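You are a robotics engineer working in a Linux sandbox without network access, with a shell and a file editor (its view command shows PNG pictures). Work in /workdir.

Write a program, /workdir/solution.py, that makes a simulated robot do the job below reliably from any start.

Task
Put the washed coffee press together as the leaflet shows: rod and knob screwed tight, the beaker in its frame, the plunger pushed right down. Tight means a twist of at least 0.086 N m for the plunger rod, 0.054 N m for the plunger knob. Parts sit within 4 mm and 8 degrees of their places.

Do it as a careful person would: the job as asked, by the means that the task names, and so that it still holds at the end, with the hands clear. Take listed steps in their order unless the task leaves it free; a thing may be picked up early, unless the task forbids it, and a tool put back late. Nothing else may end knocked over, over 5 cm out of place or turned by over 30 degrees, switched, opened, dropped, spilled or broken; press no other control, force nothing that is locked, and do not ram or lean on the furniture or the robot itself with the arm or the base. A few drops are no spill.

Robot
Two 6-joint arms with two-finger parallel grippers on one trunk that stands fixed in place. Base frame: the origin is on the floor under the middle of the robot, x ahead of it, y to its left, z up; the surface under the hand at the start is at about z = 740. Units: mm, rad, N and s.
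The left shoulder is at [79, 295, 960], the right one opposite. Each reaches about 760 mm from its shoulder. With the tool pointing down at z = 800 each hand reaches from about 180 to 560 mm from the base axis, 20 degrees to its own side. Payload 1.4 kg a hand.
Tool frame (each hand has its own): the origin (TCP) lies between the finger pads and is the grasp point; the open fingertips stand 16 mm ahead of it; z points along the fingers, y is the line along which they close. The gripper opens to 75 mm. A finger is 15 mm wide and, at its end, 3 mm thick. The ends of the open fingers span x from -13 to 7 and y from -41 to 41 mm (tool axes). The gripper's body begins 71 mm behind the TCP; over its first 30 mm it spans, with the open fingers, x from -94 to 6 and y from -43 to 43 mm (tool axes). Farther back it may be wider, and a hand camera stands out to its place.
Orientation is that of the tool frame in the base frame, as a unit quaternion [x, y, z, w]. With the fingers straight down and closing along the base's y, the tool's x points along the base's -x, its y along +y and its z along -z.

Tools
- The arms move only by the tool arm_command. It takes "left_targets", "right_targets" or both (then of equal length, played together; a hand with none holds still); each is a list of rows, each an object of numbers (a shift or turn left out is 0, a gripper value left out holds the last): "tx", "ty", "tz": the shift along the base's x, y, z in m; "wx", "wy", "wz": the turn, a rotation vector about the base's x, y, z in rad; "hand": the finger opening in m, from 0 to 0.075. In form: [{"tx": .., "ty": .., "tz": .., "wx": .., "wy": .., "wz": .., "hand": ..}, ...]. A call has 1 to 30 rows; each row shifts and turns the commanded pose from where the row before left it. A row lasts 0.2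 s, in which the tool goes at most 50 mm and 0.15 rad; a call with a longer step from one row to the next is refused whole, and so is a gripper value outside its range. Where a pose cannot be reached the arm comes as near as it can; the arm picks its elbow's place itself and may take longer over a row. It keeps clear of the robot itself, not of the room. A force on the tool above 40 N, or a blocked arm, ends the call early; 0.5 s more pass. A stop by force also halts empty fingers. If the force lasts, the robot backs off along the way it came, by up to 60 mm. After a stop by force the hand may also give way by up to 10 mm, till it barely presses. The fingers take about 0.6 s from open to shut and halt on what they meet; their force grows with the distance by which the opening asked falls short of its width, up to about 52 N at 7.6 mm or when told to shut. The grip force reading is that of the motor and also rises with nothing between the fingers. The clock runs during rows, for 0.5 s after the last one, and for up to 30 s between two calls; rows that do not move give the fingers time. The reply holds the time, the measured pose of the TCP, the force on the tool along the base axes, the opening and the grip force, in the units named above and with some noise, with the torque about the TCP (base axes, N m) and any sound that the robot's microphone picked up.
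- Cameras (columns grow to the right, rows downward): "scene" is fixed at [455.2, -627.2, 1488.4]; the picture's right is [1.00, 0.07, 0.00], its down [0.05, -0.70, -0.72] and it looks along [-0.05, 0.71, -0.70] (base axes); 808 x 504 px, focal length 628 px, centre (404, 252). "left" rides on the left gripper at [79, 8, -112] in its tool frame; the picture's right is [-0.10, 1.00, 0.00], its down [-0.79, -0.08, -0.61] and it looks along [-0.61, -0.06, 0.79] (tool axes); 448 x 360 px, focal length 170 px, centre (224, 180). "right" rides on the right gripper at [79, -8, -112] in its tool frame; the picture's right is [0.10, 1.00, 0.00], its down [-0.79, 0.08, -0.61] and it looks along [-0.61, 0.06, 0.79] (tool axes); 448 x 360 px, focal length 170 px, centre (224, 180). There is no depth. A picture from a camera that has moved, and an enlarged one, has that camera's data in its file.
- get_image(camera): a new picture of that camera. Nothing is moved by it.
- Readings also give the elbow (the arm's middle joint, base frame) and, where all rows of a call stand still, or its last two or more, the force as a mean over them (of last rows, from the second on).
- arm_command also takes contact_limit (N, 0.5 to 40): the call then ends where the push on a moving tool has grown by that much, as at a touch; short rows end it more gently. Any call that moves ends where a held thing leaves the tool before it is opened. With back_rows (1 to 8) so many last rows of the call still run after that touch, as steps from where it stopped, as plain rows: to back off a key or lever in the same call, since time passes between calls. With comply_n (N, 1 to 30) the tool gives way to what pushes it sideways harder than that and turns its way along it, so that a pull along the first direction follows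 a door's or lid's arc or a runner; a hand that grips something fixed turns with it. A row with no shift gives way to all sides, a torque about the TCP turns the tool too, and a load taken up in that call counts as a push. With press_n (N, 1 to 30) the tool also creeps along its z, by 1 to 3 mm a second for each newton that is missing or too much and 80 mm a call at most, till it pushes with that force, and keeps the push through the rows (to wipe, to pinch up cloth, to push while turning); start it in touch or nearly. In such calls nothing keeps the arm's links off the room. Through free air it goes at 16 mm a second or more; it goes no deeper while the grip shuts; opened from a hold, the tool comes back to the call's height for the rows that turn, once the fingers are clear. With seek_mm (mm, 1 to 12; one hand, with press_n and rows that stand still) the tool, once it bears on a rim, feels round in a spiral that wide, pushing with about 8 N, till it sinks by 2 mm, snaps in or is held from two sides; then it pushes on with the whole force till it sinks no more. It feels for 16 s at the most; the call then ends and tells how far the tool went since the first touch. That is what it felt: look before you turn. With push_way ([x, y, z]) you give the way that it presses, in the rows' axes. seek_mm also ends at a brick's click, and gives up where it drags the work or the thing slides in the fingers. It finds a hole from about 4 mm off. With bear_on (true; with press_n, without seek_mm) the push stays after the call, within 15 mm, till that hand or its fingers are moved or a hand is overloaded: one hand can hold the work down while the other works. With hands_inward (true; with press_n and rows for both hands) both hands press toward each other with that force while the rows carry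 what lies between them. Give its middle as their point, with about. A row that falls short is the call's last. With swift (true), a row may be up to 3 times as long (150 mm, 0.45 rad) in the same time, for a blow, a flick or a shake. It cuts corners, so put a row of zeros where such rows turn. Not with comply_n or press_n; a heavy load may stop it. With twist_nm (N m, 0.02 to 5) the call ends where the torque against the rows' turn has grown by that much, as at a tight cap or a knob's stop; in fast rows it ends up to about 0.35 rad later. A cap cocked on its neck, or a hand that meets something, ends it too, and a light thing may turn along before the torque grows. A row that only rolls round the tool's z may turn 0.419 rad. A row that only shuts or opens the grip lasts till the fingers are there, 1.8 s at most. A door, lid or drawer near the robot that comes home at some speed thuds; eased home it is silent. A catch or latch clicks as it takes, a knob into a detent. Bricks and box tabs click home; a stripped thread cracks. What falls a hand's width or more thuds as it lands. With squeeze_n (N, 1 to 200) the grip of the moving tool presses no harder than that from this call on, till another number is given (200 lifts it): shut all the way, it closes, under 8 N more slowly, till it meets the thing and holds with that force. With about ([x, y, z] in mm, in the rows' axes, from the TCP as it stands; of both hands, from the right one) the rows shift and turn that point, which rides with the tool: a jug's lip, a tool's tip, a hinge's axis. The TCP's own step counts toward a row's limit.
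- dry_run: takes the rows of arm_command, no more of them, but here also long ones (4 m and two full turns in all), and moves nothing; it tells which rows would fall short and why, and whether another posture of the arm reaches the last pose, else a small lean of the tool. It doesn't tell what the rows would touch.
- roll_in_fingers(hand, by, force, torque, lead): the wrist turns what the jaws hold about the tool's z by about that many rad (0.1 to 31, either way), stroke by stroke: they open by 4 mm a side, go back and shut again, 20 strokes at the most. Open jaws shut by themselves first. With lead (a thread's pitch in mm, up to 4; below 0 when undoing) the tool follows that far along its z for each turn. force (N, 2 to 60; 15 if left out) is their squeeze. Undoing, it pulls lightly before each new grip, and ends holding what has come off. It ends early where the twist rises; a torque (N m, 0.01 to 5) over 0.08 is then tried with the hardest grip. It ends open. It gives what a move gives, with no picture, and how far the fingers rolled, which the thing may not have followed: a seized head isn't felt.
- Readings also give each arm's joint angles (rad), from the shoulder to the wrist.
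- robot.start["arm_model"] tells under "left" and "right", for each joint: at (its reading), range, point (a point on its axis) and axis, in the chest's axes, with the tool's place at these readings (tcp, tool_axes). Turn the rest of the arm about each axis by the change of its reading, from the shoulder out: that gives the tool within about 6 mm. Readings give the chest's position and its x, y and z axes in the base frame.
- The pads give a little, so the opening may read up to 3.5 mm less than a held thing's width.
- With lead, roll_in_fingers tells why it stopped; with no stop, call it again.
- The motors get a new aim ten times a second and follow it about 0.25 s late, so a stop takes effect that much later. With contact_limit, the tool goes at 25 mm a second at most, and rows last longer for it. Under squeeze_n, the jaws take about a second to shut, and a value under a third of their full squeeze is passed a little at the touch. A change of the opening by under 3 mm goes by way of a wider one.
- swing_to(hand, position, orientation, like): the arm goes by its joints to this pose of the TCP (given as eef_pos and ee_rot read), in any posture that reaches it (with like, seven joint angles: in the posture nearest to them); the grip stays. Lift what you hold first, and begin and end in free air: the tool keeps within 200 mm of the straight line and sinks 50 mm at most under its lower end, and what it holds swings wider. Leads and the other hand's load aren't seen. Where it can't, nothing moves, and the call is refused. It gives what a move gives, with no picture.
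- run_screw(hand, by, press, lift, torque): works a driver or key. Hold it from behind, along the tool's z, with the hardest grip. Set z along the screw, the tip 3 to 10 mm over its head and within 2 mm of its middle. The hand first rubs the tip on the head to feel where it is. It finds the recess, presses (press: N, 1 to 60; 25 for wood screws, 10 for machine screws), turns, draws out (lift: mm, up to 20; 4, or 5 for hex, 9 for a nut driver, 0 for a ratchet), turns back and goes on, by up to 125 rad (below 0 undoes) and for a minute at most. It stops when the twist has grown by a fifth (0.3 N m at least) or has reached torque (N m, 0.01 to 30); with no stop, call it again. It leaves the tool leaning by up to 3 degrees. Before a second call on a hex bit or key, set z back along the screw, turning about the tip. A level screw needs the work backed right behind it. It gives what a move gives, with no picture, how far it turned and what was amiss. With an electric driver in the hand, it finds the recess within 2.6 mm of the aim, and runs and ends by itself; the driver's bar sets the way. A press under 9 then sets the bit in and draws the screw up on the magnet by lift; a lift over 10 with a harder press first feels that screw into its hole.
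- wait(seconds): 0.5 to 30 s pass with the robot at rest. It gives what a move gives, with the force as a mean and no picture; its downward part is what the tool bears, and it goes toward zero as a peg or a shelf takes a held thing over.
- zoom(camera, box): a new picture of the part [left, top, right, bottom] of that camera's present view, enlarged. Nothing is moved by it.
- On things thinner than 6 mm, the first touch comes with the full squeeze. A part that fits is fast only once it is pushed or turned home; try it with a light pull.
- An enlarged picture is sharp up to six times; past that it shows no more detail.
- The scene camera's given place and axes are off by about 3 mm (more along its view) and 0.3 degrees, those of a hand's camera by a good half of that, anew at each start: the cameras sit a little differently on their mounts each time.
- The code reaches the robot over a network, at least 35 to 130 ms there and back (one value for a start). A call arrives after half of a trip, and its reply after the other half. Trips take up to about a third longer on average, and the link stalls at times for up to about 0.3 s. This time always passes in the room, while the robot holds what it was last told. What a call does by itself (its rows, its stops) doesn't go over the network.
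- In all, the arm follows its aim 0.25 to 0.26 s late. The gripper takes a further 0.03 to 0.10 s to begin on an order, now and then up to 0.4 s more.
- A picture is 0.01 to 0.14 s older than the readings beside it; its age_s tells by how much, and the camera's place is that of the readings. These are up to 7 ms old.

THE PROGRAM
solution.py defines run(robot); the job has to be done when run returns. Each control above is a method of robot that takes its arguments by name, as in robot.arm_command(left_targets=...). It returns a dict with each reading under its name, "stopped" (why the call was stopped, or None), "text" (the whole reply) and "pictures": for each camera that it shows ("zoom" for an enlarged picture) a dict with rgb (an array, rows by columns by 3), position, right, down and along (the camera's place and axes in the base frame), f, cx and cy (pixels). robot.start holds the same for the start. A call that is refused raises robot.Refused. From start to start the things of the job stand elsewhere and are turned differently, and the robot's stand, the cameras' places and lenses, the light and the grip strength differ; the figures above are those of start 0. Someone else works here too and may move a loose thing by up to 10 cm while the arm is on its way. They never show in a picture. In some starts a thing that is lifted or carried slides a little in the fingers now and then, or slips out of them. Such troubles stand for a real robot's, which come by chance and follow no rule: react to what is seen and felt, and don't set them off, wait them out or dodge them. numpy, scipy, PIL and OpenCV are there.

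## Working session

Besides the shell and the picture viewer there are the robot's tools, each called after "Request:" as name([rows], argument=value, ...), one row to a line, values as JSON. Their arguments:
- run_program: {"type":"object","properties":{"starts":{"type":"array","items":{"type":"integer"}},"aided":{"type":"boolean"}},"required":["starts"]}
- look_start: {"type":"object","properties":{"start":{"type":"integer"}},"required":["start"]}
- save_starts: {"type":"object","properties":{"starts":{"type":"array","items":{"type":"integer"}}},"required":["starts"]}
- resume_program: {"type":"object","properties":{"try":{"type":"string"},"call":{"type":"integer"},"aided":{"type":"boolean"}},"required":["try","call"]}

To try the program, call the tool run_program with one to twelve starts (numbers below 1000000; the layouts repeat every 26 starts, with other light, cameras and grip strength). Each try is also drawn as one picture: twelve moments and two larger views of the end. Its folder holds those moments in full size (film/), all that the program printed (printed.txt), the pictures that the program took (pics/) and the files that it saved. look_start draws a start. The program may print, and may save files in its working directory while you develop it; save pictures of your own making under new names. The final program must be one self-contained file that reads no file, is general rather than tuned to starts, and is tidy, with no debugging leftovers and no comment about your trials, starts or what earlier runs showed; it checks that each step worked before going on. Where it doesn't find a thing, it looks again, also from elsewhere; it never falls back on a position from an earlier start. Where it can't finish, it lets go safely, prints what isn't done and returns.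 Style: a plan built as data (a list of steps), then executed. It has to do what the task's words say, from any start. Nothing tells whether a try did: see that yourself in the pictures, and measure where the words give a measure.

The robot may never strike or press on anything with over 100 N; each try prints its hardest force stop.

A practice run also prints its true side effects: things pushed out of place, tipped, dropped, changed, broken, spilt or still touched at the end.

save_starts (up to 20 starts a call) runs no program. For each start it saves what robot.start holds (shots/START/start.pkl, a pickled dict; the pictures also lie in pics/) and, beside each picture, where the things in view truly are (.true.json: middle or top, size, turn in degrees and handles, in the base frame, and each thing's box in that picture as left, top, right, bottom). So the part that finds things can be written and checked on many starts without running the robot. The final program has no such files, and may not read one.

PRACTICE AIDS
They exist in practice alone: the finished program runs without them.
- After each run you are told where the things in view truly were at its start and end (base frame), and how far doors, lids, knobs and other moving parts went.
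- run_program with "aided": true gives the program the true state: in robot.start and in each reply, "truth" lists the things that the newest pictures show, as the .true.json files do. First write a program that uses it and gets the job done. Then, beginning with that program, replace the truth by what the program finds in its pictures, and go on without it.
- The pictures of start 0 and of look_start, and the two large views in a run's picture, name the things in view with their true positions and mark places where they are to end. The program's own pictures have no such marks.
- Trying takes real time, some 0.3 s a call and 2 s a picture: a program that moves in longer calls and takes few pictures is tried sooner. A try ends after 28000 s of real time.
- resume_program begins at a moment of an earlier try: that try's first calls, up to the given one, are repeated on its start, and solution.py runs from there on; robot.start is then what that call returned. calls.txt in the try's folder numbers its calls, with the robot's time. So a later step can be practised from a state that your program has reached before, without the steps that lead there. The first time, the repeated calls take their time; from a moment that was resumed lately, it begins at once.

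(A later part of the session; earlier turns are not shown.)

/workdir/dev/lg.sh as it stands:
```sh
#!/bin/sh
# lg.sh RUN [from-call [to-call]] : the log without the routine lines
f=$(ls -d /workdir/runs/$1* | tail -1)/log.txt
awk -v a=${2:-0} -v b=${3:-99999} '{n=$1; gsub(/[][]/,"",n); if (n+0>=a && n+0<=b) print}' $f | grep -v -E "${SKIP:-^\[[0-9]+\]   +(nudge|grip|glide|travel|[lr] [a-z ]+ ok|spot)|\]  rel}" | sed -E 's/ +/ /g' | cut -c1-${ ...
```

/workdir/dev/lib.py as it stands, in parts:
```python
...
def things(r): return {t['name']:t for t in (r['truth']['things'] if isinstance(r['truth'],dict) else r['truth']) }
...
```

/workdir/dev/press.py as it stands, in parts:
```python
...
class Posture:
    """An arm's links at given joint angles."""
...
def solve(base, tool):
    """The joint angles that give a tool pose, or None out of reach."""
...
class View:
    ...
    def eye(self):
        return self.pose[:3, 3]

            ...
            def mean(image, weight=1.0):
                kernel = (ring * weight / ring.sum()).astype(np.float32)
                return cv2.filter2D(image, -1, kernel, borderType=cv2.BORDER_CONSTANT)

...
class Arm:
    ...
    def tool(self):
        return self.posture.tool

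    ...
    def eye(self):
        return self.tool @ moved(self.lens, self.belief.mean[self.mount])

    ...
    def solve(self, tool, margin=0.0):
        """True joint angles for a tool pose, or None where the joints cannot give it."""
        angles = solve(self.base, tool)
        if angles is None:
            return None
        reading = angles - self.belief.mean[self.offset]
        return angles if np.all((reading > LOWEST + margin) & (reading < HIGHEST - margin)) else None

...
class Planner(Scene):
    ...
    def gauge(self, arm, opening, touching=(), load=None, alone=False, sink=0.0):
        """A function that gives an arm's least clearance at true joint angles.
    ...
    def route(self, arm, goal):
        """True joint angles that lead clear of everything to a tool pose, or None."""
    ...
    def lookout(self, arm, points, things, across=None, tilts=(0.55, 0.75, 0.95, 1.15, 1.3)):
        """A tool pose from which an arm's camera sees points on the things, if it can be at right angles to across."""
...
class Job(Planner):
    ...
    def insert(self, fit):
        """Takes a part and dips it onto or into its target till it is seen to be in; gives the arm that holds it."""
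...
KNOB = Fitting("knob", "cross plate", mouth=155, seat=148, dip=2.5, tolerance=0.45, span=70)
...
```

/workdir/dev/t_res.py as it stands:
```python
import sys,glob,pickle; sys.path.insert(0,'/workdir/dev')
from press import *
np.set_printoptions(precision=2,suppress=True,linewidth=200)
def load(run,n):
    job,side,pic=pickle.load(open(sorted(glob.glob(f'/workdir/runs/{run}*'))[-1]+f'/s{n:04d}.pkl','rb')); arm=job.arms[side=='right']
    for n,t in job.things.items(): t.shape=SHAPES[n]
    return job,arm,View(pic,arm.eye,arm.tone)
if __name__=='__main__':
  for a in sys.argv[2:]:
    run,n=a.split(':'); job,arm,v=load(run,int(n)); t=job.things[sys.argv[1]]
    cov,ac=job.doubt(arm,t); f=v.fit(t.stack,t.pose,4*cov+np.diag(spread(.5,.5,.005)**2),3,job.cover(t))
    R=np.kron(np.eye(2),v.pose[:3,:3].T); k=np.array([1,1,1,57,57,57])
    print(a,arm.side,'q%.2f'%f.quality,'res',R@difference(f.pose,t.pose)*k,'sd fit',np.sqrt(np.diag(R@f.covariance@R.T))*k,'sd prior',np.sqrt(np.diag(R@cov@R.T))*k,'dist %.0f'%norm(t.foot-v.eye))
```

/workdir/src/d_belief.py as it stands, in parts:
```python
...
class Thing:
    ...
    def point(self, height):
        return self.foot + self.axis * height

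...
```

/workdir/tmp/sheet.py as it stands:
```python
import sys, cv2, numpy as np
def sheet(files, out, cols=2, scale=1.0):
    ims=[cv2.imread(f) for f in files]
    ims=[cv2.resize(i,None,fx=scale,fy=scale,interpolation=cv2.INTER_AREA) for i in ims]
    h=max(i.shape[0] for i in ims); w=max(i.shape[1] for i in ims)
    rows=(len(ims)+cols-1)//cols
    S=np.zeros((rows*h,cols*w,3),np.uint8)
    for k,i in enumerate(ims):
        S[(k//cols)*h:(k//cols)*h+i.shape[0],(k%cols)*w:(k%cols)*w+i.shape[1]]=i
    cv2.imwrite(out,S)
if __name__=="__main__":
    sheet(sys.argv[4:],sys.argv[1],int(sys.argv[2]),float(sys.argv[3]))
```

```bash
cd /workdir; ls runs/033_start2/pics | head -3; ls runs/033_start2 | grep -E '^s03[2-3]'; grep -B3 -A3 "robot's body" runs/032_start5/log.txt | cut -c1-200; python3 - <<'E'
import sys; sys.path.insert(0,'dev')
from t_res import *
job,arm,v=load('033_start2',325)
L,R=job.arms
print('left',L.true_angles,L.tool[:3,3],'right',R.tool[:3,3])
t=job.things['cross plate']
fit=KNOB
points = np.array([t.point(fit.mouth + up) + out for up in (-8, 0, 10, 25) for out in (0 * X, 8 * X, -8 * X, 8 * Y, -8 * Y)])
p=job.lookout(L,points,[t],t.foot-R.eye[:3,3])
print(p, L.solve(p))
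path=job.route(L,p)
gap=job.gauge(L,L.opening)
for a in path:
    P_=Posture(L.base,a); print(a,P_.tool[:3,3],'wrist',P_.points[4],'gap %.0f'%gap(a))
job,arm,v=load('033_start2',336)
L=job.arms[0]; print(L.angles,L.aim,L.tool[:3,3])
E
```

```text
000_left.json
000_left.png
000_right.json
s0325.pkl
s0336.pkl
s0337.pkl
[761] GIVE UP lost sight of the cross plate
[763]   travel r [ 289.4 -300.6  790.5] miss [ 1.5 -1.9  1.9 -0.9  0.3 -0.5]
[764]    r knob NO q0.54 n63 s9.6 sd0.0 
[765]   TEXT right hand out of reach, approached as far as the arm can: row 4 (row 4: the arm would meet the robot's body; short by 4.0 mm and 0.0 rad)
[767]   TEXT heard: thud, thud
[767]   grip r 44.4 -> 44.6
[768] TROUBLE something is in the way of the right arm ['_run_module_as_main', '_run_code', '<module>', 'give_up', 'set_down', 'glide', 'follow']
left [ 0.   -0.3   1.87  1.21  0.    0.  ] [ 288.89  300.58 1032.18] right [ 271.41 -116.05  944.86]
[[  -0.51    0.48    0.71  121.11]
 [   0.28    0.88   -0.39  -41.17]
 [  -0.81    0.     -0.58 1074.95]
 [   0.      0.      0.      1.  ]] [-1.69 -0.04  1.66  1.05 -0.86 -0.97]
[ 0.   -0.32  1.82  1.26  0.    0.  ] [ 286.89  300.57 1049.75] wrist [ 264.71  300.49 1220.63] gap 78
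[ 0.   -0.33  1.76  1.3   0.    0.  ] [ 284.89  300.57 1067.31] wrist [ 257.59  300.47 1237.45] gap 92
[ 0.   -0.34  1.69  1.34  0.    0.  ] [ 282.89  300.56 1084.87] wrist [ 250.5   300.45 1254.12] gap 105
[ 0.   -0.34  1.63  1.38  0.    0.  ] [ 280.89  300.56 1102.44] wrist [ 243.44  300.43 1270.63] gap 119
[ 0.   -0.34  1.55  1.42  0.    0.  ] [ 278.89  300.55 1120.  ] wrist [ 236.41  300.41 1287.  ] gap 133
[-0.05 -0.33  1.55  1.41 -0.03 -0.03] [ 282.44  291.31 1119.45] wrist [ 240.01  290.23 1286.45] gap 132
[-0.11 -0.32  1.54  1.41 -0.06 -0.06] [ 285.65  281.67 1118.92] wrist [ 243.01  279.66 1285.86] gap 131
[-0.17 -0.3   1.54  1.4  -0.09 -0.1 ] [ 288.49  271.63 1118.43] wrist [ 245.37  268.71 1285.23] gap 131
[-0.22 -0.29  1.54  1.4  -0.11 -0.13] [ 290.91  261.19 1117.96] wrist [ 247.07  257.44 1284.56] gap 130
[-0.28 -0.28  1.53  1.39 -0.14 -0.16] [ 292.88  250.39 1117.53] wrist [ 248.08  245.88 1283.85] gap 129
[-0.34 -0.27  1.53  1.38 -0.17 -0.19] [ 294.37  239.24 1117.12] wrist [ 248.36  234.07 1283.1 ] gap 127
[-0.39 -0.26  1.52  1.38 -0.2  -0.22] [ 295.34  227.75 1116.75] wrist [ 247.9   222.06 1282.3 ] gap 126
[-0.45 -0.25  1.52  1.37 -0.23 -0.26] [ 295.75  215.96 1116.41] wrist [ 246.67  209.9  1281.47] gap 124
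[-0.51 -0.23  1.51  1.36 -0.26 -0.29] [ 295.58  203.88 1116.1 ] wrist [ 244.65  197.64 1280.59] gap 123
[-0.56 -0.22  1.51  1.36 -0.29 -0.32] [ 294.8   191.56 1115.83] wrist [ 241.83  185.32 1279.68] gap 121
[-0.62 -0.21  1.5   1.35 -0.31 -0.35] [ 293.36  179.02 1115.59] wrist [ 238.2   173.01 1278.72] gap 119
[-0.68 -0.2   1.5   1.35 -0.34 -0.39] [ 291.26  166.3  1115.39] wrist [ 233.74  160.75 1277.72] gap 117
[-0.73 -0.19  1.5   1.34 -0.37 -0.42] [ 288.45  153.44 1115.22] wrist [ 228.45  148.6  1276.68] gap 115
[-0.79 -0.18  1.49  1.33 -0.4  -0.45] [ 284.92  140.47 1115.1 ] wrist [ 222.33  136.61 1275.6 ] gap 112
[-0.84 -0.17  1.49  1.33 -0.43 -0.48] [ 280.64  127.44 1115.02] wrist [ 215.38  124.84 1274.47] gap 106
[-0.9  -0.15  1.48  1.32 -0.46 -0.52] [ 275.6   114.39 1114.98] wrist [ 207.61  113.36 1273.31] gap 96
[-0.96 -0.14  1.48  1.31 -0.49 -0.55] [ 269.78  101.38 1114.99] wrist [ 199.03  102.2  1272.1 ] gap 86
[-1.01 -0.13  1.47  1.31 -0.51 -0.58] [ 263.16   88.44 1115.04] wrist [ 189.65   91.44 1270.86] gap 77
[-1.07 -0.12  1.47  1.3  -0.54 -0.61] [ 255.73   75.63 1115.14] wrist [ 179.48   81.12 1269.57] gap 70
[-1.13 -0.11  1.47  1.3  -0.57 -0.65] [ 247.49   63.   1115.29] wrist [ 168.56   71.3  1268.24] gap 65
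[-1.18 -0.1   1.46  1.29 -0.6  -0.68] [ 238.43   50.6  1115.5 ] wrist [ 156.9    62.03 1266.87] gap 62
[-1.24 -0.08  1.46  1.28 -0.63 -0.71] [ 228.55   38.5  1115.76] wrist [ 144.53   53.38 1265.46] gap 62
[-1.3  -0.07  1.45  1.28 -0.66 -0.74] [ 217.85   26.74 1116.07] wrist [ 131.48   45.38 1264.01] gap 62
[-1.35 -0.06  1.45  1.27 -0.69 -0.78] [ 206.35   15.38 1116.44] wrist [ 117.8    38.08 1262.51] gap 58
[-1.41 -0.05  1.44  1.26 -0.71 -0.81] [ 194.04    4.47 1116.88] wrist [ 103.52   31.54 1260.98] gap 57
[-1.47 -0.04  1.44  1.26 -0.74 -0.84] [ 180.94   -5.91 1117.37] wrist [  88.68   25.8  1259.4 ] gap 60
[-1.52 -0.03  1.44  1.25 -0.77 -0.87] [ 167.08  -15.73 1117.93] wrist [  73.33   20.91 1257.79] gap 66
[-1.58 -0.01  1.43  1.25 -0.8  -0.9 ] [ 152.47  -24.92 1118.55] wrist [  57.52   16.89 1256.13] gap 72
[-1.64 -0.    1.43  1.24 -0.83 -0.94] [ 137.13  -33.41 1119.24] wrist [  41.29   13.8  1254.44] gap 72
[-1.69  0.01  1.42  1.23 -0.86 -0.97] [ 121.11  -41.17 1120.  ] wrist [  24.71   11.65 1252.7 ] gap 69
[-1.69 -0.01  1.51  1.17 -0.86 -0.97] [ 121.11  -41.17 1104.98] wrist [  24.71   11.65 1237.68] gap 54
[-1.69 -0.03  1.58  1.11 -0.86 -0.97] [ 121.11  -41.17 1089.97] wrist [  24.71   11.65 1222.66] gap 39
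[-1.69 -0.04  1.66  1.05 -0.86 -0.97] [ 121.11  -41.17 1074.95] wrist [  24.71   11.65 1207.65] gap 24
[-1.59  0.24  0.71  1.52 -0.8  -0.91] [-0.61 -0.02  1.7   1.07 -0.09 -0.36] [ 162.88  -42.87 1209.02]
```

```bash
cd /workdir; SKIP='nudge|spot| [lr] [a-z ]+ (ok)' W=200 dev/lg.sh 033_start2 562 745
```

```text
[563] level plunger True 1.4 [ 437.6 -300.9]
[563] STEP 10 stand the beaker in its frame t 1095.0 23:32:50
[563] grasp beaker left tilt 1.18 [-60.1 69.7 57.9 -14.8 -10. -4.2]
[566] travel l [ 396.3 -252.9 817.5] miss [-4.2 -2.9 -5.2 0.6 0.2 -0.3]
[567] grip l 75.0 -> 74.7
[569] glide l miss [ -1.4 1.4 -12.2 1.2 0.5 -0.2]
[571] glide l miss [ 0.5 3. -8.8 0.9 0.7 0.2]
[572] glide l miss [ 0.5 2. -4.9 0.4 0.1 0.1]
[573] glide l miss [-0.2 1.2 -4.3 0.3 0.2 -0.2]
[575] grip l 0 -> 65.2
[576] TROUBLE something is in the way of the left arm ['stack', 'insert', 'present', 'pick', 'close_on', 'glide', 'follow']
[576] RECOVER
[578] glide l miss [ 0.2 0.3 12.9 -0.2 -0.1 0. ]
[579] glide l miss [ 0.7 -0.7 13.3 -0.5 -0.3 0. ]
[580] glide l miss [ 0.2 -1.4 13.7 -0.9 -0.5 -0. ]
[582] grip r 62.7 -> 62.7
[583] glide r miss [-0.4 -0.4 -0.7 0. -0.2 -0.1]
[584] glide r miss [-0.9 -0.4 -0.2 -0. 0.2 -0.1]
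[585] glide r miss [-1.4 -0.5 -0.2 0. -0.2 -0.1]
[586] STOP stopped in row 4 (left hand): the arm was blocked; the commanded pose is now the measured one
[586] TEXT left hand out of reach, approached as far as the arm can: row 3 (row 3: the arm would meet the other arm; short by 4.0 mm and 0.0 rad)
[586] TROUBLE the left arm stopped in row 4 (left hand): the arm was blocked; the commanded pose is now the measured one ['<module>', 'recover', 'seek', 'retire', 'follow', 'send', 'command']
[590] travel l [ 514.3 -164.4 921. ] miss [-0.9 6.9 3.9 -0.2 0.2 0.9]
[593] travel r [ 477.2 -298.9 937.2] miss [-1.1 -0.9 -1.5 0.7 0.2 0.2]
[596] rel [-1.8 -5.5 29.2] lean [-0.5 -1.7]
[597] TROUBLE something is in the way of the left arm ['stack', 'insert', 'dip', 'align', 'glide', 'follow']
[597] RECOVER
[599] glide l miss [ 0.1 -1.8 11.1 -0.9 -0.5 -0. ]
[600] glide l miss [ 1.2 -1.5 12.8 -0.7 -0.6 -0. ]
[601] glide l miss [ 0.7 -0.7 6.9 -0.8 -0.7 0. ]
[603] grip r 75.0 -> 74.9
[607] travel r [ 310. -140. 1010.] miss [ 2.9 0.7 0. 0.2 -0.3 -0.5]
[613] travel l [ 513.4 -165.8 918.8] miss [ 2.9 3.5 -2. 0.9 -0.5 0.8]
[614] l beaker NO q0.47 n128 s7.9 sd0.6 
[616] travel r [ 476.8 -298.8 937.1] miss [ 0.2 2.2 -2.5 -0.1 0.5 0. ]
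[617] r frame NO q0.28 n212 s-1.0 sd1.9 
[618] r frame NO q0.54 n168 s6.9 sd1.9 
[619] l beaker NO q0.46 n72 s5.0 sd0.6 
[619] rel [ -5.5 -11.1 33.7] lean [ 1.7 -0.5]
[620] glide l miss [ 0.1 -1.3 -3.1 -0.4 -0.2 0.1]
[621] r frame NO q0.35 n126 s8.3 sd1.0 
[622] l frame NO q0.29 n86 s-1.0 sd1.4 
[622] l beaker NO q0.45 n81 s4.7 sd0.6 
[623] r beaker NO q0.55 n231 s14.1 sd0.9 
[624] l frame NO q0.36 n105 s9.3 sd1.8 
[624] rel [ 3.4 -7.8 8.4] lean [-0.8 -0.3]
[625] glide l miss [-2.1 4.5 1. 1.4 0.8 -0.5]
[627] l frame NO q0.37 n100 s9.2 sd1.7 
[627] l beaker NO q0.45 n81 s5.4 sd0.4 
[627] rel [ 3.5 -6. 5.3] lean [1.1 0.6]
[628] glide l miss [ 1.1 0.2 4. -0.5 -0.3 -0. ]
[630] l frame NO q0.34 n89 s9.3 sd1.7 
[630] rel [0.9 0.4 3.3] lean [-0.7 -0.4]
[638] l frame NO q0.36 n73 s13.9 sd1.6 
[638] rel [-0.8 0.6 -1.2] lean [-0.8 -1. ]
[639] glide l miss [ 3.9 -2.5 15.7 -1.5 -1.2 0.2]
[640] r frame NO q0.24 n69 s-1.0 sd0.2 
[641] l frame NO q0.22 n58 s-1.0 sd1.6 
[642] r beaker NO q0.52 n199 s6.3 sd0.8 
[643] l frame NO q0.39 n59 s7.4 sd1.6 
[643] rel [-2.6 -0.4 -7.2] lean [-1.6 -1.3]
[644] glide l miss [ 2.5 -1.5 16.5 -1.4 -1.3 0.1]
[645] r frame NO q0.18 n75 s-1.0 sd0.3 
[646] l frame NO q0.19 n68 s-1.0 sd1.6 
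[647] r beaker NO q0.51 n215 s7.3 sd0.9 
[648] l frame NO q0.27 n65 s-1.0 sd1.6 
[648] l beaker NO q0.45 n83 s7.3 sd0.3 
[650] l frame NO q0.28 n66 s-1.0 sd1.5 
[650] rel [ -4.3 -0.3 -15.5] lean [-1.6 -1.4]
[651] glide l miss [ 1.8 -1. 8.9 -0.6 -0.6 0. ]
[653] l frame NO q0.31 n59 s-1.0 sd1.6 
[653] rel [-1.7 0.7 1.2] lean [-0.8 -0.7]
[654] glide l miss [ 0.9 -0.8 6. -0.5 -0.5 -0. ]
[656] l frame NO q0.29 n59 s-1.0 sd1.4 
[656] rel [-0.4 0.4 2.6] lean [-0.6 -0.5]
[657] glide l miss [-1.2 1.6 -1.1 0.2 0. -0. ]
[659] l beaker NO q0.47 n74 s6.2 sd0.3 
[659] rel [ 3.8 -0.1 9.7] lean [-0.3 -0. ]
[667] rel [ 1.8 -0.1 8.1] lean [-0.6 -0.5]
[675] rel [ 1.2 -1.4 7.9] lean [-0.5 -0.8]
[675] aligned 7.9
[678] l frame NO q0.30 n60 s-1.0 sd1.1 
[678] rel [-0.5 -0. -1.5] lean [-0.8 -1.4]
[679] wiggle
[680] r frame NO q0.15 n100 s-1.0 sd2.0 
[681] l frame NO q0.14 n60 s-1.0 sd2.5 
[681] rel [-13.7 10.7 -23.6] lean [-4.1 -4.6]
[682] glide l miss [ 1.9 -1. 8.5 -0.9 -0.7 0.1]
[683] r frame NO q0.16 n103 s-1.0 sd2.0 
[684] l frame NO q0.19 n69 s-1.0 sd2.5 
[685] r frame NO q0.20 n165 s-1.0 sd3.6 
[686] l frame NO q0.18 n85 s-1.0 sd3.8 
[687] r frame NO q0.22 n167 s-1.0 sd4.7 
[688] l frame NO q0.18 n81 s-1.0 sd4.8 
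[688] TROUBLE lost sight of the frame ['stack', 'insert', 'dip', 'align', 'watch']
[688] RECOVER
[690] glide l miss [ 1.7 -0.7 0.7 -0.2 -0.2 0.1]
[691] glide l miss [-0.1 0.5 0.5 0. -0. 0. ]
[692] glide l miss [ 0.7 0.5 4.2 -0.2 -0.2 0. ]
[694] grip r 75.0 -> 74.9
[697] travel r [ 310. -140. 1010.] miss [-1.1 -0. 2.6 -0. -0. -0.5]
[702] travel l [ 498. -134.1 926.6] miss [ 5.7 2. -1. 0.1 -0.2 0.5]
[705] travel r [ 434.2 -283.6 992.7] miss [ 0.9 1.6 3.9 0.4 -0.3 0.2]
[708] rel [-6.4 -8.3 31.1] lean [-0.1 -0.2]
[709] glide l miss [-3.5 -3.7 -4. -0.4 -0. -0.3]
[711] rel [ 4.4 2.9 13.2] lean [-0.5 0. ]
[712] glide l miss [-1. -2.7 -1.9 -0. 0. -0. ]
[714] rel [ 3.5 2.6 11.2] lean [-0.2 0.1]
[715] glide l miss [-1.4 -3. -2.2 -0. 0.2 -0.2]
[717] rel [ 2.5 1.5 10.8] lean [-0.2 0.1]
[725] l beaker NO q0.46 n82 s8.6 sd0.2 
[725] rel [ 0.3 -2.5 9.1] lean [ 0.2 -0.5]
[733] rel [ 1. -1.7 9.5] lean [ 0.2 -0.4]
[733] aligned 9.5
[736] rel [-1.1 1. -6.3] lean [-0.7 -0.5]
[736] inserted
[737] slid to 10.0 4.2
[739] grip l 75.0 -> 75.0
[740] glide l miss [-4.3 -0.3 -6.7 1.6 1.1 -0.6]
[742] level beaker True 6.6 [ 502.3 -121.8]
[742] STEP 11 take the hands clear t 1367.2 23:44:08
[745] END 1381.0 23:44:17
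```

```bash
cd /workdir; cat > dev/t_drag.py <<'E'
import sys,glob,pickle; sys.path.insert(0,'/workdir/dev')
from press import *
np.set_printoptions(precision=1,suppress=True,linewidth=200)
for run in sorted(glob.glob('/workdir/runs/033_start*')):
    print(run[-8:])
    for i in (2,4,6,7,9,10,11):
        job,_,n=pickle.load(open(f'{run}/step{i}.pkl','rb'))
        print('  ',i,*[f'{a.side[0]} tq {a.torque[1:4]} half {(a.drag[0]-a.drag[1])[:4]*500} mid {a.drag.mean(0)[1:4]*1000}' for a in job.arms])
E
python3 dev/t_drag.py | head -34; cat dev/mock.py | head -80
```

```text
3_start0
   2 l tq [10.9  5.   0.3] half [ 7.7 25.3 17.8 19.8] mid [-6.   0.3 -4.7] r tq [3.  5.4 0.5] half [ 8.7 16.7 20.4 18.9] mid [-0.7 -3.6  0.3]
   4 l tq [2.9 5.7 0.9] half [ 7.7 21.3 17.6 19. ] mid [-2.  -1.3 -6. ] r tq [8.9 4.7 0.5] half [ 6.4 28.8 13.6 16.3] mid [-3.  -4.4 -1. ]
   6 l tq [10.   5.4  0.3] half [ 6.3 25.6 16.7 19.2] mid [-4.5 -4.   0.4] r tq [3.1 5.5 0.5] half [ 9.2 19.4 16.8 16.6] mid [-1.3 -3.5 -2.6]
   7 l tq [2.4 6.2 1.1] half [ 4.8 23.6 16.4 20.1] mid [-0.4 -4.6 -1.3] r tq [7.1 5.7 0.8] half [ 8.5 21.  18.8 21.2] mid [-1.4 -3.8 -2.8]
   9 l tq [3.  5.4 0.5] half [ 5.1 19.6 17.7 20.8] mid [-3.4 -2.6 -4.8] r tq [8.3 5.5 0.4] half [ 8.3 23.7 19.2 18.3] mid [-5.  -4.6  0.1]
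   10 l tq [10.5  6.1  1.1] half [ 5.6 19.6 17.7 20.2] mid [-3.4 -2.6 -3.6] r tq [2.9 5.5 0.6] half [ 8.3 27.8 12.7 16.6] mid [-4.6 -2.8  0.4]
   11 l tq [2.3 6.2 1.1] half [ 6.7 19.6 17.7 20.2] mid [-3.4 -2.6 -3.5] r tq [8.1 3.6 1.4] half [ 8.  30.2 16.  20.9] mid [-5.4 -7.  -5.6]
_start12
   2 l tq [10.4  5.   0.4] half [ 8.6 24.6 16.  13.9] mid [-4.6 -3.7 -0.4] r tq [3.1 5.4 0.5] half [ 9.4 15.1 18.9 16. ] mid [ 2.3 -1.9 -3.4]
   4 l tq [9.5 4.9 0.6] half [ 8.3 28.7 15.9 15.2] mid [-2.4 -5.5  1. ] r tq [1.3 5.6 0.8] half [ 9.6 14.9 18.9 17. ] mid [-1.2 -1.9 -5.3]
   6 l tq [9.5 5.5 0.4] half [ 8.3 27.2 13.6 13.4] mid [-11.2  -2.1   3.6] r tq [3.1 5.4 0.5] half [ 8.9 14.4 19.2 16.6] mid [-2.2 -1.9 -3.1]
   7 l tq [8.  5.7 0.7] half [ 8.3 26.6 15.7 17.6] mid [-3.4 -3.4 -2.6] r tq [0.6 6.  1.1] half [ 9.2 13.2 19.8 17.4] mid [ 0.1 -0.8 -4.8]
   9 l tq [9.1 5.5 0.4] half [ 8.1 28.3 15.7 13.1] mid [-2.1 -3.5 -4.6] r tq [3.  5.4 0.5] half [ 9.  13.7 19.2 16.4] mid [-1.  -2.  -2.8]
   10 l tq [10.8  6.1  1.2] half [ 8.7 26.7 20.9 13.7] mid [ 1.2 -6.1 -3.7] r tq [3.  5.4 0.5] half [ 9.4 21.7 22.9 18.2] mid [-2.7 -3.  -2.4]
   11 l tq [9.8 5.1 0.1] half [ 8.8 25.1 21.1 13.6] mid [ 4.4 -5.6 -3.8] r tq [11.5  5.   1.2] half [ 9.6 28.4 23.4 20.3] mid [-5.5 -5.8 -5.6]
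3_start2
   2 l tq [2.9 5.5 0.6] half [ 7.5 15.3 16.2 13.1] mid [-0.8 -2.  -2.4] r tq [6.2 4.1 0.3] half [ 8.  17.1 18.6 21.2] mid [ 2.9 -7.  -4. ]
   4 l tq [4.3 5.5 1.2] half [ 7.9 15.2 19.  17.8] mid [ 2.8 -3.4 -8.8] r tq [5.3 4.2 0.5] half [ 8.2 23.  16.1 19.9] mid [ 1.4 -4.9 -3.6]
   6 l tq [2.9 5.5 0.6] half [ 8.4 22.3 21.2 17.7] mid [-0.4 -5.1 -1.8] r tq [5.2 5.2 0.3] half [ 6.5 18.1 21.5 23.3] mid [-4.1 -4.3  2.8]
   7 l tq [4.4 5.7 1. ] half [ 8.6 20.9 20.4 17.7] mid [-3.2 -3.4 -1.8] r tq [3.3 5.6 0.7] half [ 6.2 18.  18.1 21.5] mid [-0.6 -1.9 -2.6]
   9 l tq [3.  5.5 0.6] half [ 9.1 16.7 19.8 15.5] mid [-3.6  1.2 -6.7] r tq [4.8 5.4 0.3] half [ 5.5 19.8 18.8 17.2] mid [-0.3  2.5 -8.4]
   10 l tq [12.   6.1  1.1] half [ 8.9 16.7 19.8 15.3] mid [-3.6  1.2 -6.5] r tq [6.9 5.7 0.6] half [ 5.3 19.5 19.6 19.7] mid [-3.3 -0.8 -5.1]
   11 l tq [11.1  5.1  1.2] half [ 9.8 31.7 20.8 18.7] mid [-6.8 -4.4 -7.6] r tq [7.1 5.3 0.3] half [ 6.5 18.  18.6 16.7] mid [ 0.1 -2.9 -2. ]
3_start3
   2 l tq [3.  5.4 0.4] half [ 8.3 14.6 19.5 16.3] mid [-0.3 -1.1 -3.3] r tq [8.7 5.4 0.7] half [ 8.2 13.8 18.6 18.2] mid [ 0.6 -1.3 -2.1]
   4 l tq [8.1 4.5 0.7] half [ 6.9 25.  16.6 16.7] mid [-2.5 -3.5 -2.3] r tq [2.9 4.4 1. ] half [ 8.7 14.1 18.3 20.7] mid [ 3.8 -3.9 -9.3]
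   6 l tq [9.3 5.3 0.3] half [ 5.5 27.6 17.9 15. ] mid [-2.7  0.4 -5.3] r tq [3.1 5.4 0.4] half [ 9.1 12.2 18.5 20.8] mid [ 0.1 -3.1 -7.4]
   7 l tq [1.7 6.2 1.1] half [ 5.9 23.5 19.1 17.6] mid [ 4.1  2.7 -9.1] r tq [8.7 5.6 0.6] half [ 9.3 17.9 16.4 17.4] mid [-0.3 -4.2 -1.1]
   9 l tq [3.  5.4 0.4] half [ 6.1 19.1 19.2 16.6] mid [-0.6 -1.5 -6.1] r tq [10.2  5.3  0.3] half [ 8.8 27.  17.5 17.1] mid [-8.8  6.4 -5.9]
   10 l tq [10.3  6.1  1. ] half [ 6.3 20.2 20.4 15.9] mid [ 1.7 -4.1 -4.7] r tq [10.4  5.8  0.7] half [ 8.8 28.1 18.8 19.4] mid [-3.3 -2.3 -3.4]
   11 l tq [2.8 6.2 1.1] half [ 7.  18.8 20.4 15.5] mid [ 4.5 -4.1 -4.8] r tq [8.7 3.9 1.2] half [ 8.4 26.8 16.7 17.5] mid [-5.7 -4.  -8. ]
3_start5
   2 l tq [2.9 5.4 0.5] half [ 8.1 17.5 19.1 18.7] mid [ 0.9 -1.2  1. ] r tq [7.2 4.3 0.3] half [ 7.7 18.4 17.7 18.4] mid [-2.2 -3.2 -1.2]
"""Plans offline from true layouts, with an ideal robot."""
import pickle,glob,json,sys
import press as P; from press import *
from vis import true_base
SHORT={'cross plate':'cross','mesh disc':'mesh','spring plate':'spring'}
def layout(s):
    th={}
    for f in glob.glob(f'/workdir/shots/{s}/**/*.true.json',recursive=True):
        d=json.load(open(f)); th.update({t['name']:t for t in (d['things'] if isinstance(d,dict) else d)})
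    return th
class Fake:
    class Refused(Exception): pass
def make(s):
    r=Fake(); r.start=pickle.load(open(f'/workdir/shots/{s}/start.pkl','rb')); job=Job(r); th=layout(s)
    for n,t in job.things.items():
        t.put(frame([*true_base(th,SHORT.get(n,n))[:2],TABLE+t.shape.rest]),spread(.3,.1,.003)); t.merit=2
    a=np.radians(th['press frame']['yaw']); job.things['frame'].handle=np.array([np.cos(a),np.sin(a),0])
    job.seek=lambda *a:None; job.survey()
    for arm in job.arms: arm.note(arm.home)
    return job
```

```bash
cd /workdir; SKIP='nudge|spot| [lr] [a-z ]+ (ok)' W=200 dev/lg.sh 033_start3 215 272 | grep -E "level|stroke|grip r 0|grip l 0"; cat dev/sheet.py
```

```text
[216] level rod True 8.6 [349.9 26.3]
[217] grip l 0 -> 4.6
[219] stroke 3.0 twist 0.07
[222] level rod True 8.0 [350.3 27.7]
[223] grip l 0 -> 4.9
[225] stroke 3.0 twist 0.07
[228] level rod True 7.4 [350.4 27.7]
[229] grip l 0 -> 4.7
[231] stroke 3.0 twist 0.02
[234] level rod True 6.9 [351.2 27.5]
[235] grip l 0 -> 4.8
[237] stroke 3.0 twist 0.18
[240] level rod True 6.4 [354.9 30.8]
[242] grip l 0 -> 4.7
[244] stroke 3.0 twist 0.18
[247] level rod True 6.9 [357.2 25.9]
[250] grip l 0 -> 4.6
[252] stroke 3.0 twist 0.13
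[255] level rod True 6.6 [361.4 26. ]
[257] grip l 0 -> 4.5
[259] stroke 3.0 twist 0.14
[262] level rod True 6.7 [364.5 21.4]
[265] grip l 0 -> 4.5
[267] stroke 3.0 twist 0.21
[271] level rod True 7.4 [367.2 21.3]
import sys,glob,cv2,numpy as np
# sheet.py RUN COLS n rN otherrun:n ...
import os; os.path.exists("/workdir/tmp/a.png") and os.remove("/workdir/tmp/a.png")
cols=int(sys.argv[2]); ims=[]; name=sys.argv[1]
for a in sys.argv[3:]:
    if ':' in a: name,a=a.split(':')
    run=sorted(glob.glob(f'/workdir/runs/{name}*'))[-1]
    f=f'{run}/r{int(a[1:]):04d}.png' if a[0]=='r' else f'{run}/v{int(a):04d}.jpg'
    ims.append(cv2.imread(f))
while len(ims)%cols: ims.append(0*ims[0])
cv2.imwrite('/workdir/tmp/a.png',np.vstack([np.hstack(ims[i:i+cols]) for i in range(0,len(ims),cols)]))
```

```bash
cd /workdir; SKIP='nudge|spot' W=200 dev/lg.sh 033_start0 250 282; echo ......;  SKIP='nudge|spot' W=200 dev/lg.sh 033_start0 294 304; echo;  SKIP='nudge|spot' W=200 dev/lg.sh 033_start12 478 500
```

```text
[250] glide l miss [-1.4 -0.4 1.4 -0.1 -0.1 -0.2]
[251] grip l 0 -> 4.4
[253] stroke 3.0 twist 0.06
[254] grip l 24 -> 23.8
[256] l cross ok q0.41 n347 s0.5 sd2.7 [-0.5 0.4 0. ]
[256] l rod ok q0.49 n101 s2.1 sd1.0 [ 0.7 -0.8 -0.6]
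[256] level rod True 9.1 [349. -26.2]
[257] glide l miss [-0.8 -0.5 0.3 0.3 -0.4 -0.7]
[258] grip l 0 -> 4.6
[260] stroke 3.0 twist 0.09
[261] grip l 24 -> 23.7
[263] l cross ok q0.39 n347 s1.1 sd2.7 [-1. 1.1 0. ]
[263] l rod NO q0.53 n88 s8.2 sd1.0 
[263] level rod False 9.1 [348. -25.1]
[264] l cross ok q0.43 n351 s0.5 sd2.0 [-0.1 0.1 0. ]
[264] l rod NO q0.56 n88 s5.9 sd1.4 
[264] level rod False 9.1 [347.9 -25. ]
[264] TROUBLE the rod is not seen on its thread ['_run_module_as_main', '_run_code', '<module>', 'tighten']
[264] RECOVER
[266] grip l 41.7 -> 41.5
[267] glide l miss [ 0.5 -1.5 3.4 -0.4 -0.4 0. ]
[268] glide l miss [-0.2 -0.6 1.2 -0.2 -0.2 -0.1]
[269] glide l miss [-0.3 0. -1.1 -0. -0. 0. ]
[271] grip r 75.0 -> 74.8
[273] travel l [ 310. 140. 1010.] miss [-0.2 1.1 -1.5 0.5 0.1 -0.2]
[274] l cross ok q0.55 n559 s1.3 sd2.3 [ 0.2 1.2 -0. ]
[274] l lid ok q0.59 n171 s1.9 sd2.0 [ 0. -0.2 0. ]
[274] l knob ok q0.65 n90 s1.2 sd0.5 [ 0.1 -0. -0. ]
[274] l frame ok q0.67 n226 s0.7 sd0.7 [ 0.1 -0.1 0. ]
[274] l beaker ok q0.53 n63 s1.9 sd0.7 [ 0.6 -0. 0. ]
[275] l cross NO - sd0.2 
[275] l lid NO - sd0.3 
[275] l knob NO - sd0.2 
[275] l frame ok q0.65 n128 s1.2 sd0.2 [0. 0. 0.]
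[275] l beaker ok q0.53 n62 s2.1 sd0.5 [ 0.6 -0.3 0. ]
[278] travel r [ 310. -140. 1010.] miss [-2.3 0.3 1.1 0. 0. 0.4]
[279] r cross NO - sd2.2 
[279] r lid ok q0.69 n165 s0.8 sd2.4 [-0. -0. 0.]
[279] r knob ok q0.70 n90 s1.7 sd0.6 [ 0. -0. -0.]
[279] r frame NO - sd1.1 
[279] r beaker NO - sd1.5 
[280] r cross ok q0.46 n565 s1.7 sd0.7 [ 0.1 -0.2 -0. ]
[280] r lid NO - sd0.2 
[280] r knob ok q0.68 n90 s1.6 sd0.2 [ 0. -0. -0.]
[280] r frame ok q0.68 n144 s0.9 sd0.4 [ 0. -0. -0.]
[280] r beaker ok q0.54 n52 s1.9 sd0.7 [ 0.2 -0.4 0. ]
......
[294] l cross NO - sd2.2 
[294] l lid ok q0.57 n181 s2.1 sd2.9 [-0. -0. -0.]
[294] l knob ok q0.60 n90 s1.0 sd0.5 [ 0. -0. -0.]
[294] l frame ok q0.67 n117 s0.7 sd0.7 [ 0. -0. 0.]
[294] l beaker ok q0.55 n323 s1.0 sd0.5 [ 0. -0.1 -0. ]
[295] l cross NO - sd0.4 
[295] l lid NO - sd0.2 
[295] l knob NO - sd0.2 
[295] l frame NO - sd0.3 
[295] l beaker ok q0.58 n177 s1.3 sd0.2 [-0.1 0.1 -0. ]
[297] travel l [346.7 -24.6 919.1] miss [ 2. -1.9 4.6 -0.6 -0.3 -0.3]
[298] grip l 24 -> 23.8
[299] l cross NO q0.24 n352 s-1.0 sd2.5 
[299] l rod ok q0.64 n108 s1.1 sd2.6 [ 1.4 0.4 -0.2]
[299] level rod True 8.8 [348.4 -24.7]
[300] glide l miss [ 1. -1.4 1.5 -0.3 -0.3 -0. ]
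[302] l cross ok q0.40 n349 s0.6 sd2.9 [-0.8 -0.2 0. ]
[302] l rod NO q0.54 n91 s8.0 sd1.0 
[302] level rod False 8.8 [347.6 -24.9]
[303] l cross ok q0.42 n351 s0.4 sd2.0 [-0.2 0.1 0. ]
[303] l rod NO q0.55 n87 s5.6 sd1.4 
[303] level rod False 8.8 [347.4 -24.8]
[303] TROUBLE the rod is not seen on its thread ['_run_module_as_main', '_run_code', '<module>', 'tighten']
[303] RECOVER

[483] l beaker ok q0.60 n153 s1.5 sd0.3 [ 0.1 -0.2 -0. ]
[483] l plunge ok q0.33 n246 s1.4 sd1.2 [-0.7 -0.1 -0. ]
[484] r beaker NO - sd1.6 
[484] r plunge ok q0.51 n135 s1.4 sd0.2 [-0. -0. -0.]
[484] rel [ 1.3 0.7 14.9] lean [-0.3 0.7]
[488] l beaker ok q0.60 n155 s1.3 sd0.3 [ 0.1 -0.2 -0. ]
[488] l plunge ok q0.32 n245 s1.2 sd1.0 [-0.3 0.2 0.3]
[489] r beaker NO - sd1.5 
[489] r plunge ok q0.52 n134 s1.1 sd0.2 [-0. -0. -0.]
[489] rel [ 1.6 1.1 15.7] lean [-0.4 0.9]
[489] aligned 15.7
[491] l beaker ok q0.56 n144 s0.9 sd2.0 [ 0.1 -0.6 -0. ]
[491] l plunge ok q0.38 n291 s1.1 sd2.8 [ 0. -0.6 0.6]
[492] r beaker NO - sd1.5 
[492] r plunge ok q0.50 n136 s1.4 sd0.8 [ 0.2 -0. 0. ]
[492] rel [-0.3 -0.1 -3.7] lean [ 0.4 -0.8]
[493] wiggle
[494] l beaker NO q0.19 n202 s-1.0 sd2.0 
[494] l plunge NO q0.36 n215 s8.0 sd2.8 
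[495] r beaker NO q0.17 n109 s-1.0 sd2.7 
[495] r plunge NO q0.24 n130 s-1.0 sd1.5 
[496] l beaker NO q0.30 n262 s-1.0 sd3.6 
[496] l plunge NO q0.43 n283 s-1.0 sd9.6 
[497] r beaker NO q0.24 n119 s-1.0 sd4.0 
[497] r plunge NO q0.42 n245 s-1.0 sd9.2 
[498] l beaker NO q0.28 n261 s-1.0 sd4.7 
[498] l plunge NO q0.43 n278 s-1.0 sd13.3 
[499] r beaker NO q0.26 n118 s-1.0 sd5.0 
[499] r plunge NO q0.42 n246 s-1.0 sd13.0 
[499] TROUBLE lost sight of the plunger ['_run_code', '<module>', 'sink_plunger', 'insert', 'entered', 'watch']
[499] RECOVER
```

```bash
cd /workdir; python3 dev/sheet.py 033_start0 3 257 263 264 296 302 303
```

```text
[ WARN:0@0.024] global loadsave.cpp:275 findDecoder imread_('/workdir/runs/033_start0/v0257.jpg'): can't open/read file: check file path/integrity
[ WARN:0@0.035] global loadsave.cpp:275 findDecoder imread_('/workdir/runs/033_start0/v0296.jpg'): can't open/read file: check file path/integrity
Traceback (most recent call last):
  File "/workdir/dev/sheet.py", line 11, in <module>
    cv2.imwrite('/workdir/tmp/a.png',np.vstack([np.hstack(ims[i:i+cols]) for i in range(0,len(ims),cols)]))
                                                ~~~~~~~~~^^^^^^^^^^^^^^^
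ValueError: all the input arrays must have same number of dimensions, but the array at index 0 has 1 dimension(s) and the array at index 1 has 3 dimension(s)
```

View /workdir/tmp/a.png

```text
The path /workdir/tmp/a.png does not exist. Please provide a valid path.
```

```bash
cd /workdir; python3 dev/sheet.py 033_start0 3 256 263 264 033_start12:492 495 496
```

```text
(no output)
```

View /workdir/tmp/a.png

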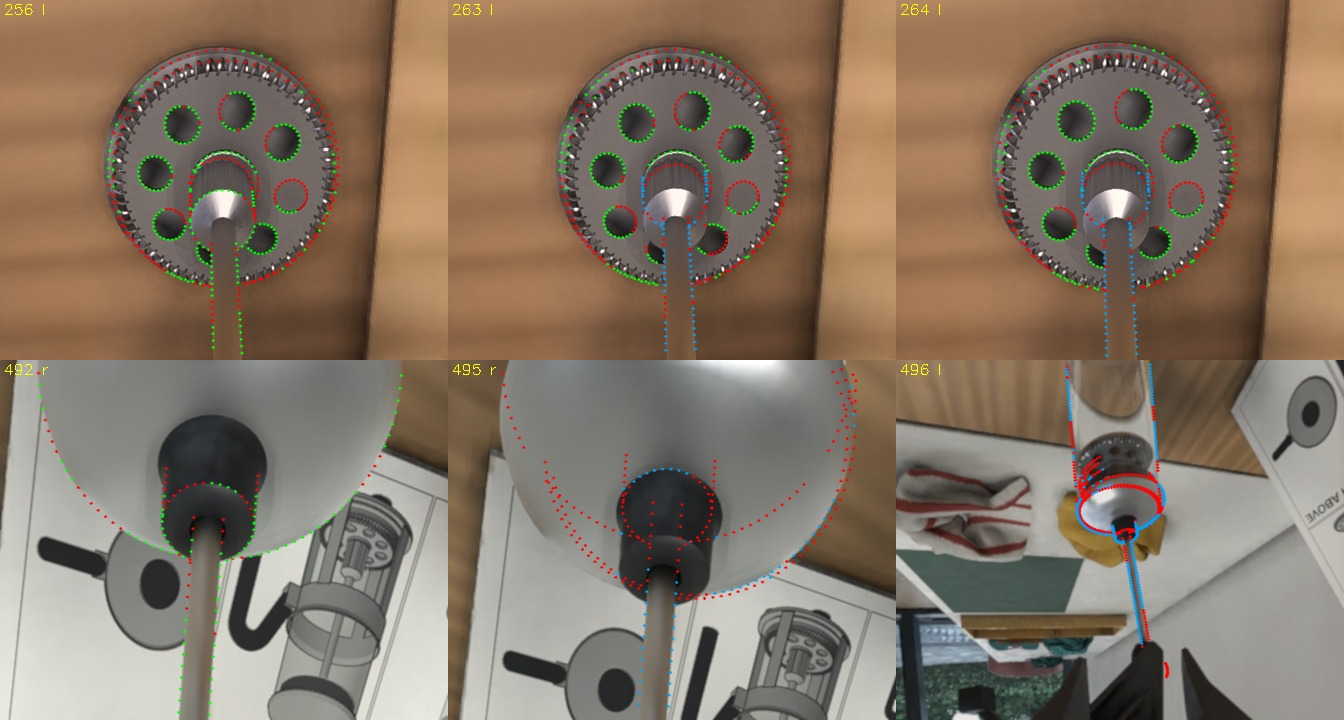

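```bash
cd /workdir; cat src/c_vision.py
```

```text
# ---------------------------------------------------------------- reading pictures

Fit = namedtuple("Fit", "pose covariance quality points weights")


def warmth(rgb):
    """Red over blue: high on wood, low on steel, and the same in shadow."""
    smooth = cv2.GaussianBlur(rgb.astype(np.float32), (0, 0), 0.8) + 8
    return np.log(smooth[..., 0] / smooth[..., 2])


def wood_tone(rgb):
    """Warmth and brightness of the table's wood in a camera's picture."""
    values = warmth(rgb)
    wood = (values > 0.3) & (values < 0.9)
    if wood.mean() < 0.01:
        return 0.55, 120.0
    tone = np.percentile(values[wood], 70)
    return tone, np.median(rgb.mean(2)[wood & (abs(values - tone) < 0.06)])


def grain(image):
    """The cosine and sine of twice the direction across the edges at each pixel; small where there is no edge."""
    dx, dy = cv2.Sobel(image, -1, 1, 0) / 8, cv2.Sobel(image, -1, 0, 1) / 8
    xx, yy, xy = (cv2.GaussianBlur(p.sum(2), (0, 0), 0.8) for p in (dx * dx, dy * dy, dx * dy))
    return np.array([xx - yy, 2 * xy]) / (xx + yy + 0.035 ** 2)


class View:
    """A picture, and the pose from which it is believed to be taken."""

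    def __init__(self, picture, pose, tone):
        wood, light = tone
        self.pose, self.focal = pose, picture["f"]
        self.centre = np.array([picture["cx"], picture["cy"]]) - 0.5
        self.rgb = picture["rgb"]
        smooth = cv2.GaussianBlur(self.rgb.astype(np.float32), (0, 0), 0.6)
        bright, cool = smooth.mean(2) / light, wood - warmth(self.rgb)
        self.grey = np.clip((cool - 0.08) / 0.3, 0, 1)
        self.dark = np.clip((0.62 - bright) / 0.2, 0, 1)
        self.colour = np.dstack([bright, 2 * (smooth[..., 0] - np.exp(wood - 0.5) * smooth[..., 2]) / light])
        self.rough = np.dstack([0.3 * np.minimum(bright, 1.2), np.clip(cool / 0.5, 0, 1)])
        self.inside = np.ones(bright.shape)

    @property
    def eye(self):
        return self.pose[:3, 3]

    def project(self, points):
        local = (np.asarray(points, float) - self.eye) @ self.pose[:3, :3]
        return self.centre + self.focal * local[..., :2] / np.maximum(local[..., 2:], 1)

    @staticmethod
    def sample(image, pixels):
        pixels = pixels.astype(np.float32)
        return cv2.remap(image.astype(np.float32), pixels[..., 0], pixels[..., 1], cv2.INTER_LINEAR)

    def likeness(self, shape, foot, xs, ys):
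        """How well an upright shape's marks match, for each place on a grid."""
        step, result = xs[1] - xs[0], 1.0
        for height, inner, outer, look, poor, good in shape.marks:
            pixels = self.project(np.stack(np.broadcast_arrays(xs[None], ys[:, None], foot + height), -1))
            inside = self.sample(self.inside, pixels)
            span = np.arange(-int(outer / step) - 2, int(outer / step) + 3) * step
            radius, angle = np.hypot(span, span[:, None]), np.arctan2(span[:, None], span)
            ring = np.clip(1 + np.minimum(radius - inner, outer - radius) / step, 0, 1)

            def mean(image, weight=1.0):
                kernel = (ring * weight / ring.sum()).astype(np.float32)
                return cv2.filter2D(image, -1, kernel, borderType=cv2.BORDER_CONSTANT)

            if look == "rim":
                cosine, sine = grain(self.sample(self.colour, pixels)) * cv2.erode(inside, np.ones((5, 5)))
                share = mean(cosine, np.cos(2 * angle)) + mean(sine, np.sin(2 * angle))
            else:
                mask = self.sample(self.grey if look in ("grey", "wood") else self.dark, pixels)
                share = mean((1 - mask if look in ("wood", "lit") else mask) * inside)
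            share = (share / np.maximum(mean(inside), 0.75) - poor) / (good - poor)
            result = result * np.clip(np.minimum(share, 0.9 + 0.1 * share), 0, None)
        return result ** (1 / len(shape.marks))

    def candidates(self, shape, foot, low, high, count):
        """The best places, with their likeness, for an upright shape within a rectangle."""
        step, pad = 1.5, 34
        xs, ys = (np.arange(a - pad * step, b + pad * step, step) for a, b in zip(low, high))
        score = cv2.GaussianBlur(self.likeness(shape, foot, xs, ys).astype(np.float32), (0, 0), 0.7)
        score, xs, ys = score[pad:-pad, pad:-pad], xs[pad:-pad], ys[pad:-pad]
        for _ in range(count):
            row, column = np.unravel_index(score.argmax(), score.shape)
            if score[row, column] < 0.45:
                return
            yield float(score[row, column]), np.array([xs[column], ys[row], foot])
            score[np.hypot(xs - xs[column], ys[:, None] - ys[row]) < 20] = 0

    def outline(self, stack, pose, hidden):
        """Points and directions, in its own frame, along the edges that a stack of shapes turns to the eye."""
        eye, points, tangents, solids = apply(inv(pose), self.eye), [], [], []

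        def circle(centre, radius, u=X, v=Y):
            angle = np.linspace(0, 2 * np.pi, int(14 + 2.4 * radius), endpoint=False)[:, None]
            points.append(centre + radius * (np.cos(angle) * u + np.sin(angle) * v))
            tangents.append(np.cos(angle) * v - np.sin(angle) * u)

        for shape, foot in stack:
            solids += [(a, b, foot + low, foot + high) for a, b, low, high in shape.solids]
            for radius, height in shape.rings:
                circle(Z * (foot + height), radius)
            for (radius, low, high), side in product(shape.walls, (1, -1)):
                angle = np.arctan2(eye[1], eye[0]) + side * np.arccos(min(1, radius / np.hypot(*eye[:2])))
                heights = foot + np.linspace(low, high, int(4 + (high - low) / 2.5))[:, None]
                points.append([radius * np.cos(angle), radius * np.sin(angle), 0] + heights * Z)
                tangents.append(0 * heights + Z)
            if shape.ball:
                radius, centre = shape.ball[0], Z * (foot + shape.ball[1])
                ray = eye - centre
                sine, across = radius / norm(ray), unit(np.cross(ray, [0.01, 0, 1]))
                for u in (across, np.cross(unit(ray), across)):
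                    circle(centre + ray * sine ** 2, radius * np.sqrt(1 - sine ** 2), u, np.cross(unit(ray), u))
            if shape.holes:
                count, pitch, radius, height = shape.holes
                angles = np.linspace(0, 2 * np.pi, 96, endpoint=False)
                tracks = apply(pose, [np.c_[out * np.cos(angles), out * np.sin(angles), 0 * angles + foot + height]
                                      for out in pitch + radius * np.array([0, -1.4, 1.3])])
                middle, inner, outer = self.sample(self.colour, self.project(tracks))
                odd = np.minimum(norm(middle - inner, axis=1), norm(middle - outer, axis=1))
                phase = np.angle(np.exp(1j * count * angles) @ (odd * ~hidden(tracks[0], self.eye)))
                for angle in (phase + 2 * np.pi * np.arange(count)) / count:
                    circle(np.array([pitch * np.cos(angle), pitch * np.sin(angle), foot + height]), radius)
        points, tangents = np.vstack(points), np.vstack(tangents)
        free = ~hidden_by_solids(solids, points, eye, -0.1)
        return points[free], tangents[free]

    def shifts(self, stack, pose, deviation, hidden, count):
        """The shifts across the view, of about that deviation, that best lay a stack's outline on edges."""
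        points, tangents = self.outline(stack, pose, hidden)
        points, tangents = apply(pose, points), tangents @ pose[:3, :3].T
        seen = ~hidden(points, self.eye)
        if seen.sum() < 12:
            return
        points, tangents = points[seen], tangents[seen]
        step = np.median((points - self.eye) @ self.pose[:3, 2]) / self.focal
        scale = min(1, 1.3 * step)
        image = grain(cv2.resize(self.colour, None, fx=scale, fy=scale, interpolation=cv2.INTER_AREA))
        along = unit(self.project(points + 0.1 * tangents) - self.project(points)) @ [1j, 1]
        reach = int(np.clip(3 * deviation, 4, 30) * scale / step)
        grid = np.mgrid[-reach:reach + 1, -reach:reach + 1].reshape(2, -1).T
        pixels = (self.project(points) + 0.5) * scale - 0.5 + grid[:, None]
        score = self.sample(image[0], pixels) @ (along ** 2).real - self.sample(image[1], pixels) @ (along ** 2).imag
        grid = grid * step / scale
        score = score / len(points) - 0.01 * (norm(grid, axis=1) / deviation) ** 2
        for _ in range(count):
            best = grid[score.argmax()]
            yield self.pose[:3, :2] @ best
            score[norm(grid - best, axis=1) < 2.5] = -np.inf

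    def edges(self, points, tangents, reach, image):
        """For each outline point: its normal in the picture, the distance to the nearest edge, and a weight."""
        pixels = self.project(points)
        along = unit(self.project(points + 0.1 * tangents) - pixels)
        normal = along[:, ::-1] * [1, -1]
        step = max(0.5, reach / 4)
        offsets = np.arange(-12, 13) * step
        line = pixels[:, None] + offsets[:, None] * normal[:, None]
        profile = sum(self.sample(image, line + k * along[:, None]) for k in (-1.2, 0, 1.2)) / 3
        slope = norm(profile[:, 2:] - profile[:, :-2], axis=2)
        usual = max(0.04, 0.4 * np.percentile(slope.max(1), 70))
        before, here, after = slope[:, :-2], slope[:, 1:-1], slope[:, 2:]
        distance = offsets[2:-2] + step / 2 * (before - after) / np.minimum(before - 2 * here + after, -1e-9)
        peak = (here > before) & (here >= after)
        weight = peak * here ** 2 / (here ** 2 + usual ** 2) * np.exp(-0.5 * np.minimum(abs(distance) / reach, 9) ** 2)
        best = np.arange(len(points)), weight.argmax(1)
        return normal, np.where(peak[best], distance[best], 0), weight[best]

    def fit(self, stack, start, spread, reach, hidden):
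        """Moves a stack's pose, within the covariance spread, till its outline lies on the picture's edges.

        Edges are sought reach mm from the outline at first; hidden tells which points other things cover.
        """
        pose, prior = start, inv(spread)
        for index, span in enumerate(np.r_[reach, np.geomspace(reach, 0.2, int(4 + 2.5 * np.log(reach / 0.2))), 0.2]):
            if index % 3 == 0:
                local, directions = self.outline(stack, pose, hidden)
                pixels = self.project(apply(pose, local))
                seen = ((pixels > 4) & (pixels < np.array(self.inside.shape[::-1]) - 5)).all(1)
                total = (len(local) + seen.sum()) / 2
                seen &= ~hidden(apply(pose, local), self.eye)
                local, directions = local[seen], directions[seen]
                if len(local) < max(12, 0.15 * total):
                    return None
            points = apply(pose, local)
            ahead = (points - self.eye) @ self.pose[:3, :3]
            width = max(0.7, span * self.focal / max(np.median(ahead[:, 2]), 1))
            normal, error, weight = self.edges(points, directions @ pose[:3, :3].T, width,
                                               self.rough if span > 1.5 else self.colour)
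            gradient = np.c_[normal, -(normal * ahead[:, :2]).sum(1) / ahead[:, 2]] * self.focal / ahead[:, 2:]
            gradient = gradient @ self.pose[:3, :3].T
            jacobian = np.c_[gradient, np.cross(points - pose[:3, 3], gradient)] / width
            information = jacobian.T @ (jacobian * weight[:, None])
            pull = jacobian.T @ (weight * error / width)
            last, pose = pose, moved(pose, np.linalg.solve(information + prior, pull - prior @ difference(pose, start)))
        covariance = inv(information / 4 + np.diag(1 / np.square([40, 40, 40, .5, .5, .5])))
        quality = weight.sum() / max(len(weight), 0.35 * total)
        return Fit(moved(last, covariance @ pull / 4), covariance, quality, points, weight)
```

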